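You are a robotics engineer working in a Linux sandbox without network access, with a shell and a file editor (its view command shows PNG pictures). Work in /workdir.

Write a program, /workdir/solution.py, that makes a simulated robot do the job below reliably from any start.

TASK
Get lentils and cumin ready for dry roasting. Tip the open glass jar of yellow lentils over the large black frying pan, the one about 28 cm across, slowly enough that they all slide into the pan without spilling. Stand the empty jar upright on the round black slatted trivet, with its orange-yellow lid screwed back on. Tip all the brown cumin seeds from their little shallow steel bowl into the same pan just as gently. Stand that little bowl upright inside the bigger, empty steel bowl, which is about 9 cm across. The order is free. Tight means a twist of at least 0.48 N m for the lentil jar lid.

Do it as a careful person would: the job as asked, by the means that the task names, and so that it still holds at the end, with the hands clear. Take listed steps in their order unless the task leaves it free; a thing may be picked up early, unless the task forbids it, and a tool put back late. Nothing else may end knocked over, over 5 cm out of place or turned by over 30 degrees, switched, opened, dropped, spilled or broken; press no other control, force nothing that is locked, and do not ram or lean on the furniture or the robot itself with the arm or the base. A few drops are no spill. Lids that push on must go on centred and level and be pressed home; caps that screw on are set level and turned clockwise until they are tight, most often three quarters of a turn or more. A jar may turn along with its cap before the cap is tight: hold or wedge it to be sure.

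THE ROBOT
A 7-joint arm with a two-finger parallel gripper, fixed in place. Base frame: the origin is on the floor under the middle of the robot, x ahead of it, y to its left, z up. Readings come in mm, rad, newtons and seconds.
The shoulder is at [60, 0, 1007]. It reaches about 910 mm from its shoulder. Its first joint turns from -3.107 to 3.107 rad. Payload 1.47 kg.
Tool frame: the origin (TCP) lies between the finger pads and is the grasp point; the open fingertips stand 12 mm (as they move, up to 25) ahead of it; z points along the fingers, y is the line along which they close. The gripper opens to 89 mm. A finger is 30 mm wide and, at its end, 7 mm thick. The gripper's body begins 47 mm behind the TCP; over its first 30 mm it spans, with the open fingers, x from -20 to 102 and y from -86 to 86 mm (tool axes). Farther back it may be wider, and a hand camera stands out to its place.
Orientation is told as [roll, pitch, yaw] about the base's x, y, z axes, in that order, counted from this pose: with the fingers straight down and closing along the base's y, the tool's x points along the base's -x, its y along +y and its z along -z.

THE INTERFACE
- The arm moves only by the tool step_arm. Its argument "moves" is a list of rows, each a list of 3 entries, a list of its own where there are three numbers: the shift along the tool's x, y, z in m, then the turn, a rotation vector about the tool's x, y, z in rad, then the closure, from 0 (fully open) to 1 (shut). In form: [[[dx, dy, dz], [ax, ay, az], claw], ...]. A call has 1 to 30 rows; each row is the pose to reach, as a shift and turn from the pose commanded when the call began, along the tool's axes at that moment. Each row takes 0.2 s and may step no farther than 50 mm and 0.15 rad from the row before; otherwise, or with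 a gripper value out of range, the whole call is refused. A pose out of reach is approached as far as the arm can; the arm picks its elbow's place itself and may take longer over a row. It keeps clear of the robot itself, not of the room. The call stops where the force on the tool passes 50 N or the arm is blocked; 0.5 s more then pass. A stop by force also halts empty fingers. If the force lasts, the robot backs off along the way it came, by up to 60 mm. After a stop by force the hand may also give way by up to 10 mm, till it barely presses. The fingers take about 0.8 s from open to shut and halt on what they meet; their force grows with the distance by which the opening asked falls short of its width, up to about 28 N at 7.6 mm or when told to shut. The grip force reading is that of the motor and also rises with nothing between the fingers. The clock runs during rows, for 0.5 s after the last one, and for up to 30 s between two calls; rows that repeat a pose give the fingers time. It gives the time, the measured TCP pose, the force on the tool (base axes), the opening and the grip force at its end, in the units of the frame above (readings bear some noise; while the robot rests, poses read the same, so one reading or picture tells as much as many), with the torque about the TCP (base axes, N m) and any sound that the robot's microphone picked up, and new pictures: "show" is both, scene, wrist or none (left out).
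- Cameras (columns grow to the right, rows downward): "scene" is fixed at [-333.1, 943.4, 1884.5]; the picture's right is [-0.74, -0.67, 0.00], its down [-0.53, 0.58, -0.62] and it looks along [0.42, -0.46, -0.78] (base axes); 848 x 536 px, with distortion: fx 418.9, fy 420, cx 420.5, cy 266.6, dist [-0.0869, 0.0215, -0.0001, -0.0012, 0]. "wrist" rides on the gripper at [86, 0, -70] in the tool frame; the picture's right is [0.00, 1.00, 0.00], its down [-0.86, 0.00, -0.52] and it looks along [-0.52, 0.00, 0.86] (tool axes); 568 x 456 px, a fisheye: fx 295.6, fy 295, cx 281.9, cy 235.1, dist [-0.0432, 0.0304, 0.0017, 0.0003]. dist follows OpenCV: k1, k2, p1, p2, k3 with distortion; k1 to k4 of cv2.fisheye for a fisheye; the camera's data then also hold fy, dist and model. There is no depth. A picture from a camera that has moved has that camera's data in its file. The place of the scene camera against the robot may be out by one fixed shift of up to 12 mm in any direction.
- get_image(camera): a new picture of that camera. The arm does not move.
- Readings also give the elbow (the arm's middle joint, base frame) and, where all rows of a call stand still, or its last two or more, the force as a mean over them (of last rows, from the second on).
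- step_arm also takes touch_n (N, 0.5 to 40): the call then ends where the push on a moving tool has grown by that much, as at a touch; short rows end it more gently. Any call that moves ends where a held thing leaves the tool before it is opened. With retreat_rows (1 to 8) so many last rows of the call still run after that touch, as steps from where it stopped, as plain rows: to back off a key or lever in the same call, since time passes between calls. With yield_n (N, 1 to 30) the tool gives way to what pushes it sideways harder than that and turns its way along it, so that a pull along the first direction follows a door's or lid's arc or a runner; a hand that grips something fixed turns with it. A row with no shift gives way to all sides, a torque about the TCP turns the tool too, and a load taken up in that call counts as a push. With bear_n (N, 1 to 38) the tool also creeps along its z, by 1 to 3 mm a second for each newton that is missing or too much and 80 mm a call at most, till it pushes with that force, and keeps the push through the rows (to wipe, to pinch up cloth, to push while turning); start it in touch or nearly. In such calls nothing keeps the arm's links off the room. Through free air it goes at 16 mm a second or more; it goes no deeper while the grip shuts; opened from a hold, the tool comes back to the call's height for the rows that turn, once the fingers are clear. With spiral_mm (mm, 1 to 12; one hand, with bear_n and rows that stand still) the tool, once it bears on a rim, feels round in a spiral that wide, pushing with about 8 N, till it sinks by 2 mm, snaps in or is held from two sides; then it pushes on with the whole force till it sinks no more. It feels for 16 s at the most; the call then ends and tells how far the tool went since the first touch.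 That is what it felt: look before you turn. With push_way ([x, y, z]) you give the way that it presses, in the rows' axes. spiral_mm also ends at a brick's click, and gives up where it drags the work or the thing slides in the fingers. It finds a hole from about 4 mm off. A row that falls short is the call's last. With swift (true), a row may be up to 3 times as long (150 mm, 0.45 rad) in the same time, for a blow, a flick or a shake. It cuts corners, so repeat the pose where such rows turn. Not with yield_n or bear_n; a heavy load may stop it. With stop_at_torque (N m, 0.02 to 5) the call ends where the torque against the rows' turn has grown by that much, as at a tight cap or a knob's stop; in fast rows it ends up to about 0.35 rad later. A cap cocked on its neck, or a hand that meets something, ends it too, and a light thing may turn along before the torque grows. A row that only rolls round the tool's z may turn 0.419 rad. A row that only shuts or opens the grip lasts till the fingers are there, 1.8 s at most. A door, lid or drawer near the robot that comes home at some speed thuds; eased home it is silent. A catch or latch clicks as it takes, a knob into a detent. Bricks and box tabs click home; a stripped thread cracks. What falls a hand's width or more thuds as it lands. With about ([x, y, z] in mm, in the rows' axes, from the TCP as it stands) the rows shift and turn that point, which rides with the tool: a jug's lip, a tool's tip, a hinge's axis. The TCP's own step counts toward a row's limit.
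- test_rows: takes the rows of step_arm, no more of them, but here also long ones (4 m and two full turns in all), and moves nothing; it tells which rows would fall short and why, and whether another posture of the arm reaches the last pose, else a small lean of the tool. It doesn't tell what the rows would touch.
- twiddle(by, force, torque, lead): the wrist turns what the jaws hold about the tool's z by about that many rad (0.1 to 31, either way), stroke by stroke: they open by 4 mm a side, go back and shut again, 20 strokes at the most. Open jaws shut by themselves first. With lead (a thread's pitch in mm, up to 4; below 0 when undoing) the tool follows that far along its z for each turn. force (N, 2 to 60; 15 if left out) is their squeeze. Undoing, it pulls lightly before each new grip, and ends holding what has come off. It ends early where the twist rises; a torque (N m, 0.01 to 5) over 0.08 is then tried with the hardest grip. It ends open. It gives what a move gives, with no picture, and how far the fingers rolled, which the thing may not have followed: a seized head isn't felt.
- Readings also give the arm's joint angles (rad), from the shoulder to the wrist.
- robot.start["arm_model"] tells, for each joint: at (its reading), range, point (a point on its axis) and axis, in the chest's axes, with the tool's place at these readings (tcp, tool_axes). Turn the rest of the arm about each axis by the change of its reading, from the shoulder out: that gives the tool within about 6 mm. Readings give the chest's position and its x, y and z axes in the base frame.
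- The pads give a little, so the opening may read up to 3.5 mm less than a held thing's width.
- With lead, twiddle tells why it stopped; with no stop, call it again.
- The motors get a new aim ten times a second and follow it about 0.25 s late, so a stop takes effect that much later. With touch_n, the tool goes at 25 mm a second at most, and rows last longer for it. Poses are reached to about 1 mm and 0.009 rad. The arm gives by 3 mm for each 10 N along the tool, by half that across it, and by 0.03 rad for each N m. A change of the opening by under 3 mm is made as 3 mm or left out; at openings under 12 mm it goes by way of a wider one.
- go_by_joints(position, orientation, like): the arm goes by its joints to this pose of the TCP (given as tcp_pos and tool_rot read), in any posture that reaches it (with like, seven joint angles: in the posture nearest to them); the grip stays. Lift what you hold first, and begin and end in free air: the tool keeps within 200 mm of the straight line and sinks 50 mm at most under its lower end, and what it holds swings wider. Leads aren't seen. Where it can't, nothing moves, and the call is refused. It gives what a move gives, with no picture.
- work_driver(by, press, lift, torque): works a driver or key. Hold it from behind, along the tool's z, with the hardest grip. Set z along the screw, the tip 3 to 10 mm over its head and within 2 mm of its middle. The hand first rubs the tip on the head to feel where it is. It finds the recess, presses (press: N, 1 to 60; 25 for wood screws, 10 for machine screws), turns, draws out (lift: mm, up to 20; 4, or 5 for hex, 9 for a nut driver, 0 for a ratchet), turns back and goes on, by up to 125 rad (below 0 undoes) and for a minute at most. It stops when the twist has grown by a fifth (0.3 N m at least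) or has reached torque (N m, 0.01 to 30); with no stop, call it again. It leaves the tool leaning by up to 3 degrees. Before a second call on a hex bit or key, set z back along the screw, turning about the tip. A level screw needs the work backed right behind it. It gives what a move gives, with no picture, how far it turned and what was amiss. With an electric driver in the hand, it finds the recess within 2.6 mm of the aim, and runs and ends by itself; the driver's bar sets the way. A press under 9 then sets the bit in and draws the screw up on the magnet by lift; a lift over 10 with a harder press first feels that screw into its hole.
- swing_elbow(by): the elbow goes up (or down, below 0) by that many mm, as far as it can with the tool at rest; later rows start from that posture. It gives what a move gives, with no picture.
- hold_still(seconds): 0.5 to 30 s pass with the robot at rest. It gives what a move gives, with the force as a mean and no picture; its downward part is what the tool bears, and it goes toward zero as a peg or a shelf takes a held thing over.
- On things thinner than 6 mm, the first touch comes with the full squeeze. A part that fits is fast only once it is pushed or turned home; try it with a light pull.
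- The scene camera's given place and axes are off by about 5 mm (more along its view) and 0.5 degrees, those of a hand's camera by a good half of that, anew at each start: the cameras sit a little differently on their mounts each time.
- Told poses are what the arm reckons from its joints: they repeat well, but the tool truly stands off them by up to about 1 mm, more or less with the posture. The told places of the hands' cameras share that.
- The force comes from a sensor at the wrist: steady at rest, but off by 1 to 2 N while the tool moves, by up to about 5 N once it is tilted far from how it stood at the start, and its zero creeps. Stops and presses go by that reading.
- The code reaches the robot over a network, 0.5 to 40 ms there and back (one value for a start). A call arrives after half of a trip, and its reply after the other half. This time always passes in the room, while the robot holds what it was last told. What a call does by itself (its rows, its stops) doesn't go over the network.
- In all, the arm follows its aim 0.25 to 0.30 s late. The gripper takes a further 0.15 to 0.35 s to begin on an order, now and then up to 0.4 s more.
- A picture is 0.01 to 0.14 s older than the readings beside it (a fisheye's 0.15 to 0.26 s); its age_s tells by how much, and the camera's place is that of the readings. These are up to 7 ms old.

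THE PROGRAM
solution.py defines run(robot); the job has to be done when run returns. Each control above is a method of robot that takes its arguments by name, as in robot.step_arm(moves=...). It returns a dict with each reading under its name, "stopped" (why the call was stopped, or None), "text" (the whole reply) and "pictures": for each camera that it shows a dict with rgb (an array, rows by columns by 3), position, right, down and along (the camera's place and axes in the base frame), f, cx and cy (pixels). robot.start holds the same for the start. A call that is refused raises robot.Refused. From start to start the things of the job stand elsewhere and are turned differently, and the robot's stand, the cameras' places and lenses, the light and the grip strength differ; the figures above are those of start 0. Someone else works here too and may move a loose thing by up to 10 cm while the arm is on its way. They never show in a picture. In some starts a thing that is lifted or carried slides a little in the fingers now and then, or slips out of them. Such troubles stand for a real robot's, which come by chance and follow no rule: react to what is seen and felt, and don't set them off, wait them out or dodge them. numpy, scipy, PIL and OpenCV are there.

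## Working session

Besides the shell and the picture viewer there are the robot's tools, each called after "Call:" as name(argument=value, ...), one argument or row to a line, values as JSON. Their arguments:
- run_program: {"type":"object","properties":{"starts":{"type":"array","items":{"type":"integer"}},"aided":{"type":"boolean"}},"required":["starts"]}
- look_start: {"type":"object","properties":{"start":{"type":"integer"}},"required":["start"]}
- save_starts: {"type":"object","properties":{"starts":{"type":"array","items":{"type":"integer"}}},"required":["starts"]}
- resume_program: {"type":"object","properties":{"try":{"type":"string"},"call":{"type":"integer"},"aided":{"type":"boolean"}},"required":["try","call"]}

Start 0 reads:
time_s: 0.0
tcp_pos: [308.6, 84.7, 1300.9]
tool_rot: [0.0, 0.0, 0.0]
contact_force: [0.0, 0.0, 0.0]
torque: [0.0, 0.0, 0.0]
finger_gap: 88.9
grip_force: 0.1
joint angles: [1.246, -0.476, -0.466, 1.372, -0.257, 2.187, -2.466]
elbow: [53.0, -95.1, 1288.9]
chest position: [0.0, 0.1, 1007.0]
chest axes: [[1.0, 0.0004, 0.0], [-0.0004, 1.0, 0.0], [0.0, 0.0, 1.0]]
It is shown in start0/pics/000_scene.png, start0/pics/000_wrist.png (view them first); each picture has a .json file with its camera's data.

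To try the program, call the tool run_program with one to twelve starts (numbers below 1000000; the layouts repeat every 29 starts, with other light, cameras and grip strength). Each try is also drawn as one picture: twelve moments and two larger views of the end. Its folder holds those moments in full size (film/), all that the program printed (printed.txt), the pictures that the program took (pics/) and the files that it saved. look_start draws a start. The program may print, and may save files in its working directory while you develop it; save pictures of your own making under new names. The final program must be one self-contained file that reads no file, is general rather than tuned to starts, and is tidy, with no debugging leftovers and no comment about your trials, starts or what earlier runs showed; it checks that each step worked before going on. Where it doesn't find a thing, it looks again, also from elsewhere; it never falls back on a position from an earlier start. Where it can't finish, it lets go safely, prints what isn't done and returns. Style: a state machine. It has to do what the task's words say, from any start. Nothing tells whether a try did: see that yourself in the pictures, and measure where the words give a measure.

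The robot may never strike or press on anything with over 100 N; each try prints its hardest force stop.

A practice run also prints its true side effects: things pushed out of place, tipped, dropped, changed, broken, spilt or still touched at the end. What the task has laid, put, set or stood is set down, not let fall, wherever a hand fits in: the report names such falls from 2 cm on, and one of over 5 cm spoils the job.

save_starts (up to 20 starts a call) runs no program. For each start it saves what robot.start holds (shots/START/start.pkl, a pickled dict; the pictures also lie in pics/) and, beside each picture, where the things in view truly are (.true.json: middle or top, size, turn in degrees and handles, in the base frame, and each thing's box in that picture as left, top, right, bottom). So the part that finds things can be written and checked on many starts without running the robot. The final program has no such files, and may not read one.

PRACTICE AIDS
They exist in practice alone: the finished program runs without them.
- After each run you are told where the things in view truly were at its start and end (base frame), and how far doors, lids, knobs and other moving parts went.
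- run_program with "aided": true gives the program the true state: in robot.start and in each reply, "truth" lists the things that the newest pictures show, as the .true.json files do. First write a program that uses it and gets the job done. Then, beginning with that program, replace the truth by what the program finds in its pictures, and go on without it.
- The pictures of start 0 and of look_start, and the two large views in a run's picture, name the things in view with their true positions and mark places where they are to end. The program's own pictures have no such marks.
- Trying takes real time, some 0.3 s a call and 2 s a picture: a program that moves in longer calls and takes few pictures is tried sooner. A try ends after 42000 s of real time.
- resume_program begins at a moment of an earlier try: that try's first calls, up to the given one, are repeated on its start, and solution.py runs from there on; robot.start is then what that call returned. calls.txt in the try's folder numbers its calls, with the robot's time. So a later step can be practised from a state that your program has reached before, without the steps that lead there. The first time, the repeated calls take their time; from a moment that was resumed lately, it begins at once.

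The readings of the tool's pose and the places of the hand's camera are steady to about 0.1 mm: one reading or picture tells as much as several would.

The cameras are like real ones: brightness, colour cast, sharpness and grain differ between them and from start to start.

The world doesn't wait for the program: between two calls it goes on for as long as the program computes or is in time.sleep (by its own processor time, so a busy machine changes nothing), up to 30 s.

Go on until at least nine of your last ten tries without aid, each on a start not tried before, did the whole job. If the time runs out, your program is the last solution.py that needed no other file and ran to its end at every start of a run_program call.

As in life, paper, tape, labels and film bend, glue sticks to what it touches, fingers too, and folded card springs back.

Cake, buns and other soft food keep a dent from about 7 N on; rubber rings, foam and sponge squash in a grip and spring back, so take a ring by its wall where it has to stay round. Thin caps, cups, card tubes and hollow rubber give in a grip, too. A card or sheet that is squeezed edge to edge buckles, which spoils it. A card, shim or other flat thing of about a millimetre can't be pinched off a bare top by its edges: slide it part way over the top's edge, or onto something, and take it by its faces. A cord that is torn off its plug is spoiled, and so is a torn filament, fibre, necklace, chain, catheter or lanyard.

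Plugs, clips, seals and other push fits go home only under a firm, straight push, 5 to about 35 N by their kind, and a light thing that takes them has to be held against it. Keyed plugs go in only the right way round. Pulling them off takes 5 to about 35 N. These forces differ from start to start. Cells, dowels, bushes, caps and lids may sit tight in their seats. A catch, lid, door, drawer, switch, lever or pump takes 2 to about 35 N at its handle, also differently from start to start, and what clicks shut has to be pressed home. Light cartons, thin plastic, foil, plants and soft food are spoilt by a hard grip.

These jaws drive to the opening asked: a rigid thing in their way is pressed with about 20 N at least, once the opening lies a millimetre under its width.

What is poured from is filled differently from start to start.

```bash
cd /workdir; ls -laR . | head -50; cat start0/pics/*.json; nproc; free -g; python3 -c "import cv2, numpy, scipy; print(cv2.__version__, numpy.__version__, scipy.__version__)"; pip list 2>/dev/null
```

```text
.:
total 16
drwxr-xr-x  4 agent agent 4096 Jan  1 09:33 .
drwxr-xr-x 22 root  root  4096 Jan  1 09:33 ..
drwxr-xr-x  2 agent agent 4096 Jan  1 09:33 pics
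drwxr-xr-x  3 agent agent 4096 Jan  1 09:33 start0

./pics:
total 8
drwxr-xr-x 2 agent agent 4096 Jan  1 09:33 .
drwxr-xr-x 4 agent agent 4096 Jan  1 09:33 ..

./start0:
total 12
drwxr-xr-x 3 agent agent 4096 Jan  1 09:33 .
drwxr-xr-x 4 agent agent 4096 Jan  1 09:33 ..
drwxr-xr-x 2 agent agent 4096 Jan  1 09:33 pics

./start0/pics:
total 1040
drwxr-xr-x 2 agent agent   4096 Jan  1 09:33 .
drwxr-xr-x 3 agent agent   4096 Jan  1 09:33 ..
-rw-r--r-- 1 agent agent    278 Jan  1  1970 000_scene.json
-rw-r--r-- 1 agent agent 645328 Jan  1  1970 000_scene.png
-rw-r--r-- 1 agent agent    270 Jan  1  1970 000_wrist.json
-rw-r--r-- 1 agent agent 399943 Jan  1  1970 000_wrist.png
{"position": [-333.1, 943.4, 1884.5], "right": [-0.7419, -0.6705, 0.0], "down": [-0.5255, 0.5814, -0.6212], "along": [0.4165, -0.4608, -0.7837], "f": 418.9, "cx": 420.5, "cy": 266.6, "fy": 420.0, "dist": [-0.0869, 0.0215, -0.0001, -0.0012, 0], "model": "radial", "age_s": 0.033}{"position": [222.0, 84.2, 1370.5], "right": [-0.0003, 1.0, -0.0008], "down": [0.8551, 0.0007, 0.5184], "along": [0.5184, -0.0005, -0.8551], "f": 295.6, "cx": 281.9, "cy": 235.1, "fy": 295.0, "dist": [-0.0432, 0.0304, 0.0017, 0.0003], "model": "fisheye", "age_s": 0.234}2
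               total        used        free      shared  buff/cache   available
Mem:               3           0           3           0           0           3
Swap:              0           0           0
4.12.0 2.3.5 1.16.1
```

View /workdir/start0/pics/000_scene.png

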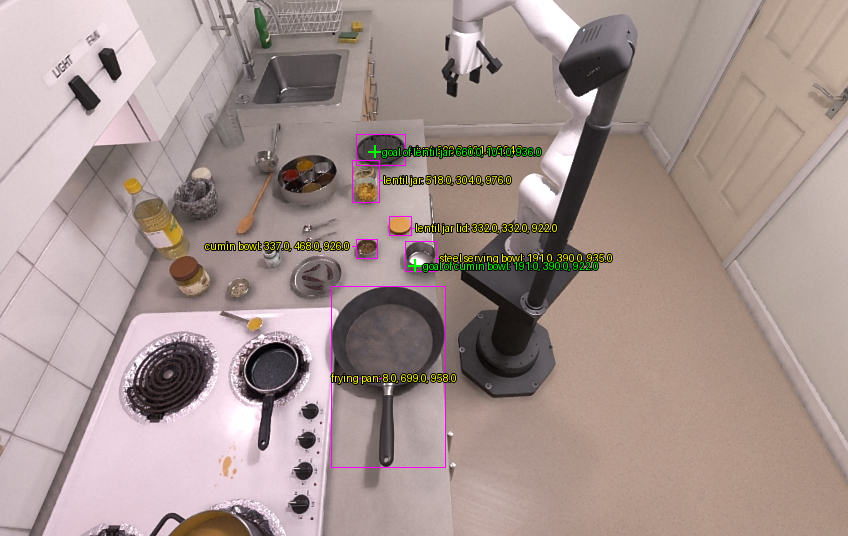

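View /workdir/start0/pics/000_wrist.png

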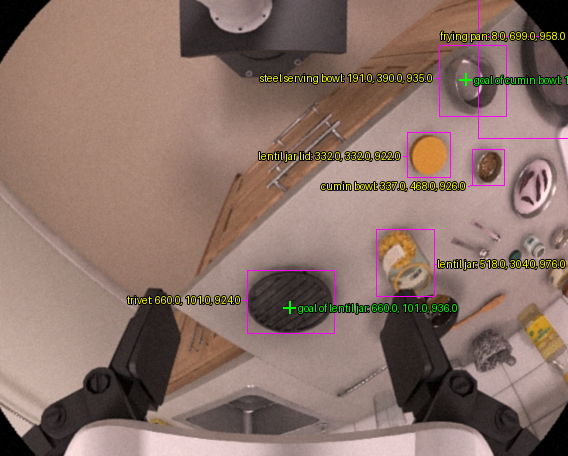

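Call:
save_starts(
  starts=[0,1,2,3,4,5,6,7,8,9,10,11,12,13,14,15,16,17,18,19],
)

```text
shots/0: start.pkl, pics/000_scene.true.json, pics/000_wrist.true.json
shots/1: start.pkl, pics/000_scene.true.json, pics/000_wrist.true.json
shots/2: start.pkl, pics/000_scene.true.json, pics/000_wrist.true.json
shots/3: start.pkl, pics/000_scene.true.json, pics/000_wrist.true.json
shots/4: start.pkl, pics/000_scene.true.json, pics/000_wrist.true.json
shots/5: start.pkl, pics/000_scene.true.json, pics/000_wrist.true.json
shots/6: start.pkl, pics/000_scene.true.json, pics/000_wrist.true.json
shots/7: start.pkl, pics/000_scene.true.json, pics/000_wrist.true.json
shots/8: start.pkl, pics/000_scene.true.json, pics/000_wrist.true.json
shots/9: start.pkl, pics/000_scene.true.json, pics/000_wrist.true.json
shots/10: start.pkl, pics/000_scene.true.json, pics/000_wrist.true.json
shots/11: start.pkl, pics/000_scene.true.json, pics/000_wrist.true.json
shots/12: start.pkl, pics/000_scene.true.json, pics/000_wrist.true.json
shots/13: start.pkl, pics/000_scene.true.json, pics/000_wrist.true.json
shots/14: start.pkl, pics/000_scene.true.json, pics/000_wrist.true.json
shots/15: start.pkl, pics/000_scene.true.json, pics/000_wrist.true.json
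shots/16: start.pkl, pics/000_scene.true.json, pics/000_wrist.true.json
shots/17: start.pkl, pics/000_scene.true.json, pics/000_wrist.true.json
shots/18: start.pkl, pics/000_scene.true.json, pics/000_wrist.true.json
shots/19: start.pkl, pics/000_scene.true.json, pics/000_wrist.true.json
```

```bash
cd /workdir; ls -R shots/0; cat shots/0/pics/000_scene.true.json; echo; cat shots/0/pics/000_wrist.true.json; python3 -c "
import pickle
d=pickle.load(open('shots/0/start.pkl','rb'))
for k,v in d.items():
    if k=='pictures':
        for c,p in v.items():
            print(c,{a:(b if a!='rgb' else b.shape) for a,b in p.items()})
    else: print(k,':',v)
"
```

```text
shots/0:
pics
start.pkl

shots/0/pics:
000_scene.json
000_scene.png
000_scene.true.json
000_wrist.json
000_wrist.png
000_wrist.true.json
{"time_s": 0.0, "things": [{"name": "lentil jar", "centre": [518.0, 304.0, 976.0], "size": [78.0, 78.0, 123.0], "yaw": 55.0, "tilt": 0, "foot_top_z": [915.0, 1038.0], "box": [352, 160, 379, 202]}, {"name": "frying pan", "centre": [8.0, 699.0, 958.0], "size": [456.0, 280.0, 86.0], "yaw": 135.0, "tilt": 0, "foot_top_z": [915.0, 1001.0], "handles": [[-105.0, 811.0, 979.0]], "box": [331, 286, 445, 467]}, {"name": "trivet", "centre": [660.0, 101.0, 924.0], "size": [180.0, 180.0, 18.0], "yaw": 138.0, "tilt": 0, "foot_top_z": [915.0, 933.0], "box": [356, 134, 405, 165]}, {"name": "cumin bowl", "centre": [337.0, 468.0, 926.0], "size": [62.0, 62.0, 22.0], "yaw": -135.0, "tilt": 0, "foot_top_z": [915.0, 937.0], "box": [356, 239, 377, 258]}, {"name": "steel serving bowl", "centre": [191.0, 390.0, 935.0], "size": [88.0, 88.0, 40.0], "yaw": 42.0, "tilt": 0, "foot_top_z": [915.0, 955.0], "box": [405, 241, 436, 271]}, {"name": "lentil jar lid", "centre": [332.0, 332.0, 922.0], "size": [69.0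, 68.0, 15.0], "yaw": -45.0, "tilt": 0, "foot_top_z": [915.0, 930.0], "box": [389, 216, 411, 235]}]}
{"time_s": 0.0, "things": [{"name": "lentil jar", "centre": [518.0, 304.0, 976.0], "size": [78.0, 78.0, 123.0], "yaw": 55.0, "tilt": 0, "foot_top_z": [915.0, 1038.0], "box": [376, 229, 434, 296]}, {"name": "frying pan", "centre": [8.0, 699.0, 958.0], "size": [456.0, 280.0, 86.0], "yaw": 135.0, "tilt": 0, "foot_top_z": [915.0, 1001.0], "handles": [[-105.0, 811.0, 979.0]], "box": [478, -53, 608, 138]}, {"name": "trivet", "centre": [660.0, 101.0, 924.0], "size": [180.0, 180.0, 18.0], "yaw": 138.0, "tilt": 0, "foot_top_z": [915.0, 933.0], "box": [247, 270, 334, 333]}, {"name": "cumin bowl", "centre": [337.0, 468.0, 926.0], "size": [62.0, 62.0, 22.0], "yaw": -135.0, "tilt": 0, "foot_top_z": [915.0, 937.0], "box": [472, 149, 504, 185]}, {"name": "steel serving bowl", "centre": [191.0, 390.0, 935.0], "size": [88.0, 88.0, 40.0], "yaw": 42.0, "tilt": 0, "foot_top_z": [915.0, 955.0], "box": [439, 45, 506, 116]}, {"name": "lentil jar lid", "centre": [332.0, 332.0, 922.0], "size": [69.0, 68.0, 15.0], "yaw": -45.0, "tilt": 0, "foot_top_z": [915.0, 930.0], "box": [407, 132, 450, 177]}]}stopped : None
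text : time_s: 0.0
tcp_pos: [308.6, 84.7, 1300.9]
tool_rot: [0.0, 0.0, 0.0]
contact_force: [0.0, 0.0, 0.0]
torque: [0.0, 0.0, 0.0]
finger_gap: 88.9
grip_force: 0.1
joint angles: [1.246, -0.476, -0.466, 1.372, -0.257, 2.187, -2.466]
elbow: [53.0, -95.1, 1288.9]
chest position: [0.0, 0.1, 1007.0]
chest axes: [[1.0, 0.0004, 0.0], [-0.0004, 1.0, 0.0], [0.0, 0.0, 1.0]]
time_s : 0.0
tcp_pos : [308.6, 84.7, 1300.9]
tool_rot : [0.0, 0.0, 0.0]
contact_force : [0.0, 0.0, 0.0]
torque : [0.0, 0.0, 0.0]
finger_gap : 88.9
grip_force : 0.1
joint angles : [1.246, -0.476, -0.466, 1.372, -0.257, 2.187, -2.466]
elbow : [53.0, -95.1, 1288.9]
chest position : [0.0, 0.1, 1007.0]
chest axes : [[1.0, 0.0004, 0.0], [-0.0004, 1.0, 0.0], [0.0, 0.0, 1.0]]
scene {'position': array([-333.1,  943.4, 1884.5]), 'right': array([-0.7419, -0.6705,  0.    ]), 'down': array([-0.5255,  0.5814, -0.6212]), 'along': array([ 0.4165, -0.4608, -0.7837]), 'f': 418.9, 'cx': 420.5, 'cy': 266.6, 'fy': 420.0, 'dist': array([-0.0869,  0.0215, -0.0001, -0.0012,  0.    ]), 'model': 'radial', 'age_s': 0.033, 'rgb': (536, 848, 3)}
wrist {'position': array([ 222. ,   84.2, 1370.5]), 'right': array([-3.e-04,  1.e+00, -8.e-04]), 'down': array([8.551e-01, 7.000e-04, 5.184e-01]), 'along': array([ 5.184e-01, -5.000e-04, -8.551e-01]), 'f': 295.6, 'cx': 281.9, 'cy': 235.1, 'fy': 295.0, 'dist': array([-0.0432,  0.0304,  0.0017,  0.0003]), 'model': 'fisheye', 'age_s': 0.234, 'rgb': (456, 568, 3)}
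arm_model : {'at': [1.24564, -0.47595, -0.46635, 1.37148, -0.25587, 2.18637, -2.46685], 'range': [[-3.05433, 3.05433], [-2.02458, 2.05949], [-3.05433, 3.05433], [-0.05236, 3.15905], [-3.05433, 3.05433], [-1.65806, 3.10669], [-3.05433, 3.05433]], 'point': [[60.0, 0.0, 0.0], [60.0, 0.0, 0.0], [17.1, -127.2, 260.4], [52.8, -95.3, 281.9], [249.5, 37.3, 540.8], [249.5, 37.3, 540.8], [308.9, 84.7, 443.8]], 'axis': [[0.0, 0.0, 1.0], [-0.9476, 0.3194, 0.0], [-0.1464, -0.4342, 0.8888], [-0.7188, 0.664, 0.206], [0.6372, 0.5107, 0.5772], [-0.625, 0.7807, -0.0007], [0.0002, -0.0007, -1.0]], 'slides': [False, False, False, False, False, False, False], 'tcp': [308.9, 84.6, 294.0], 'tool_axes': [[-1.0, -0.0003, -0.0002], [-0.0003, 1.0, -0.0007], [0.0002, -0.0007, -1.0]]}
```

Call:
save_starts(
  starts=[20,21,22,23,24,25,26,27,28,29,30,31,32,33,34,35,36,37,38,39],
)

```text
shots/20: start.pkl, pics/000_scene.true.json, pics/000_wrist.true.json
shots/21: start.pkl, pics/000_scene.true.json, pics/000_wrist.true.json
shots/22: start.pkl, pics/000_scene.true.json, pics/000_wrist.true.json
shots/23: start.pkl, pics/000_scene.true.json, pics/000_wrist.true.json
shots/24: start.pkl, pics/000_scene.true.json, pics/000_wrist.true.json
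shots/25: start.pkl, pics/000_scene.true.json, pics/000_wrist.true.json
shots/26: start.pkl, pics/000_scene.true.json, pics/000_wrist.true.json
shots/27: start.pkl, pics/000_scene.true.json, pics/000_wrist.true.json
shots/28: start.pkl, pics/000_scene.true.json, pics/000_wrist.true.json
shots/29: start.pkl, pics/000_scene.true.json, pics/000_wrist.true.json
shots/30: start.pkl, pics/000_scene.true.json, pics/000_wrist.true.json
shots/31: start.pkl, pics/000_scene.true.json, pics/000_wrist.true.json
shots/32: start.pkl, pics/000_scene.true.json, pics/000_wrist.true.json
shots/33: start.pkl, pics/000_scene.true.json, pics/000_wrist.true.json
shots/34: start.pkl, pics/000_scene.true.json, pics/000_wrist.true.json
shots/35: start.pkl, pics/000_scene.true.json, pics/000_wrist.true.json
shots/36: start.pkl, pics/000_scene.true.json, pics/000_wrist.true.json
shots/37: start.pkl, pics/000_scene.true.json, pics/000_wrist.true.json
shots/38: start.pkl, pics/000_scene.true.json, pics/000_wrist.true.json
shots/39: start.pkl, pics/000_scene.true.json, pics/000_wrist.true.json
```

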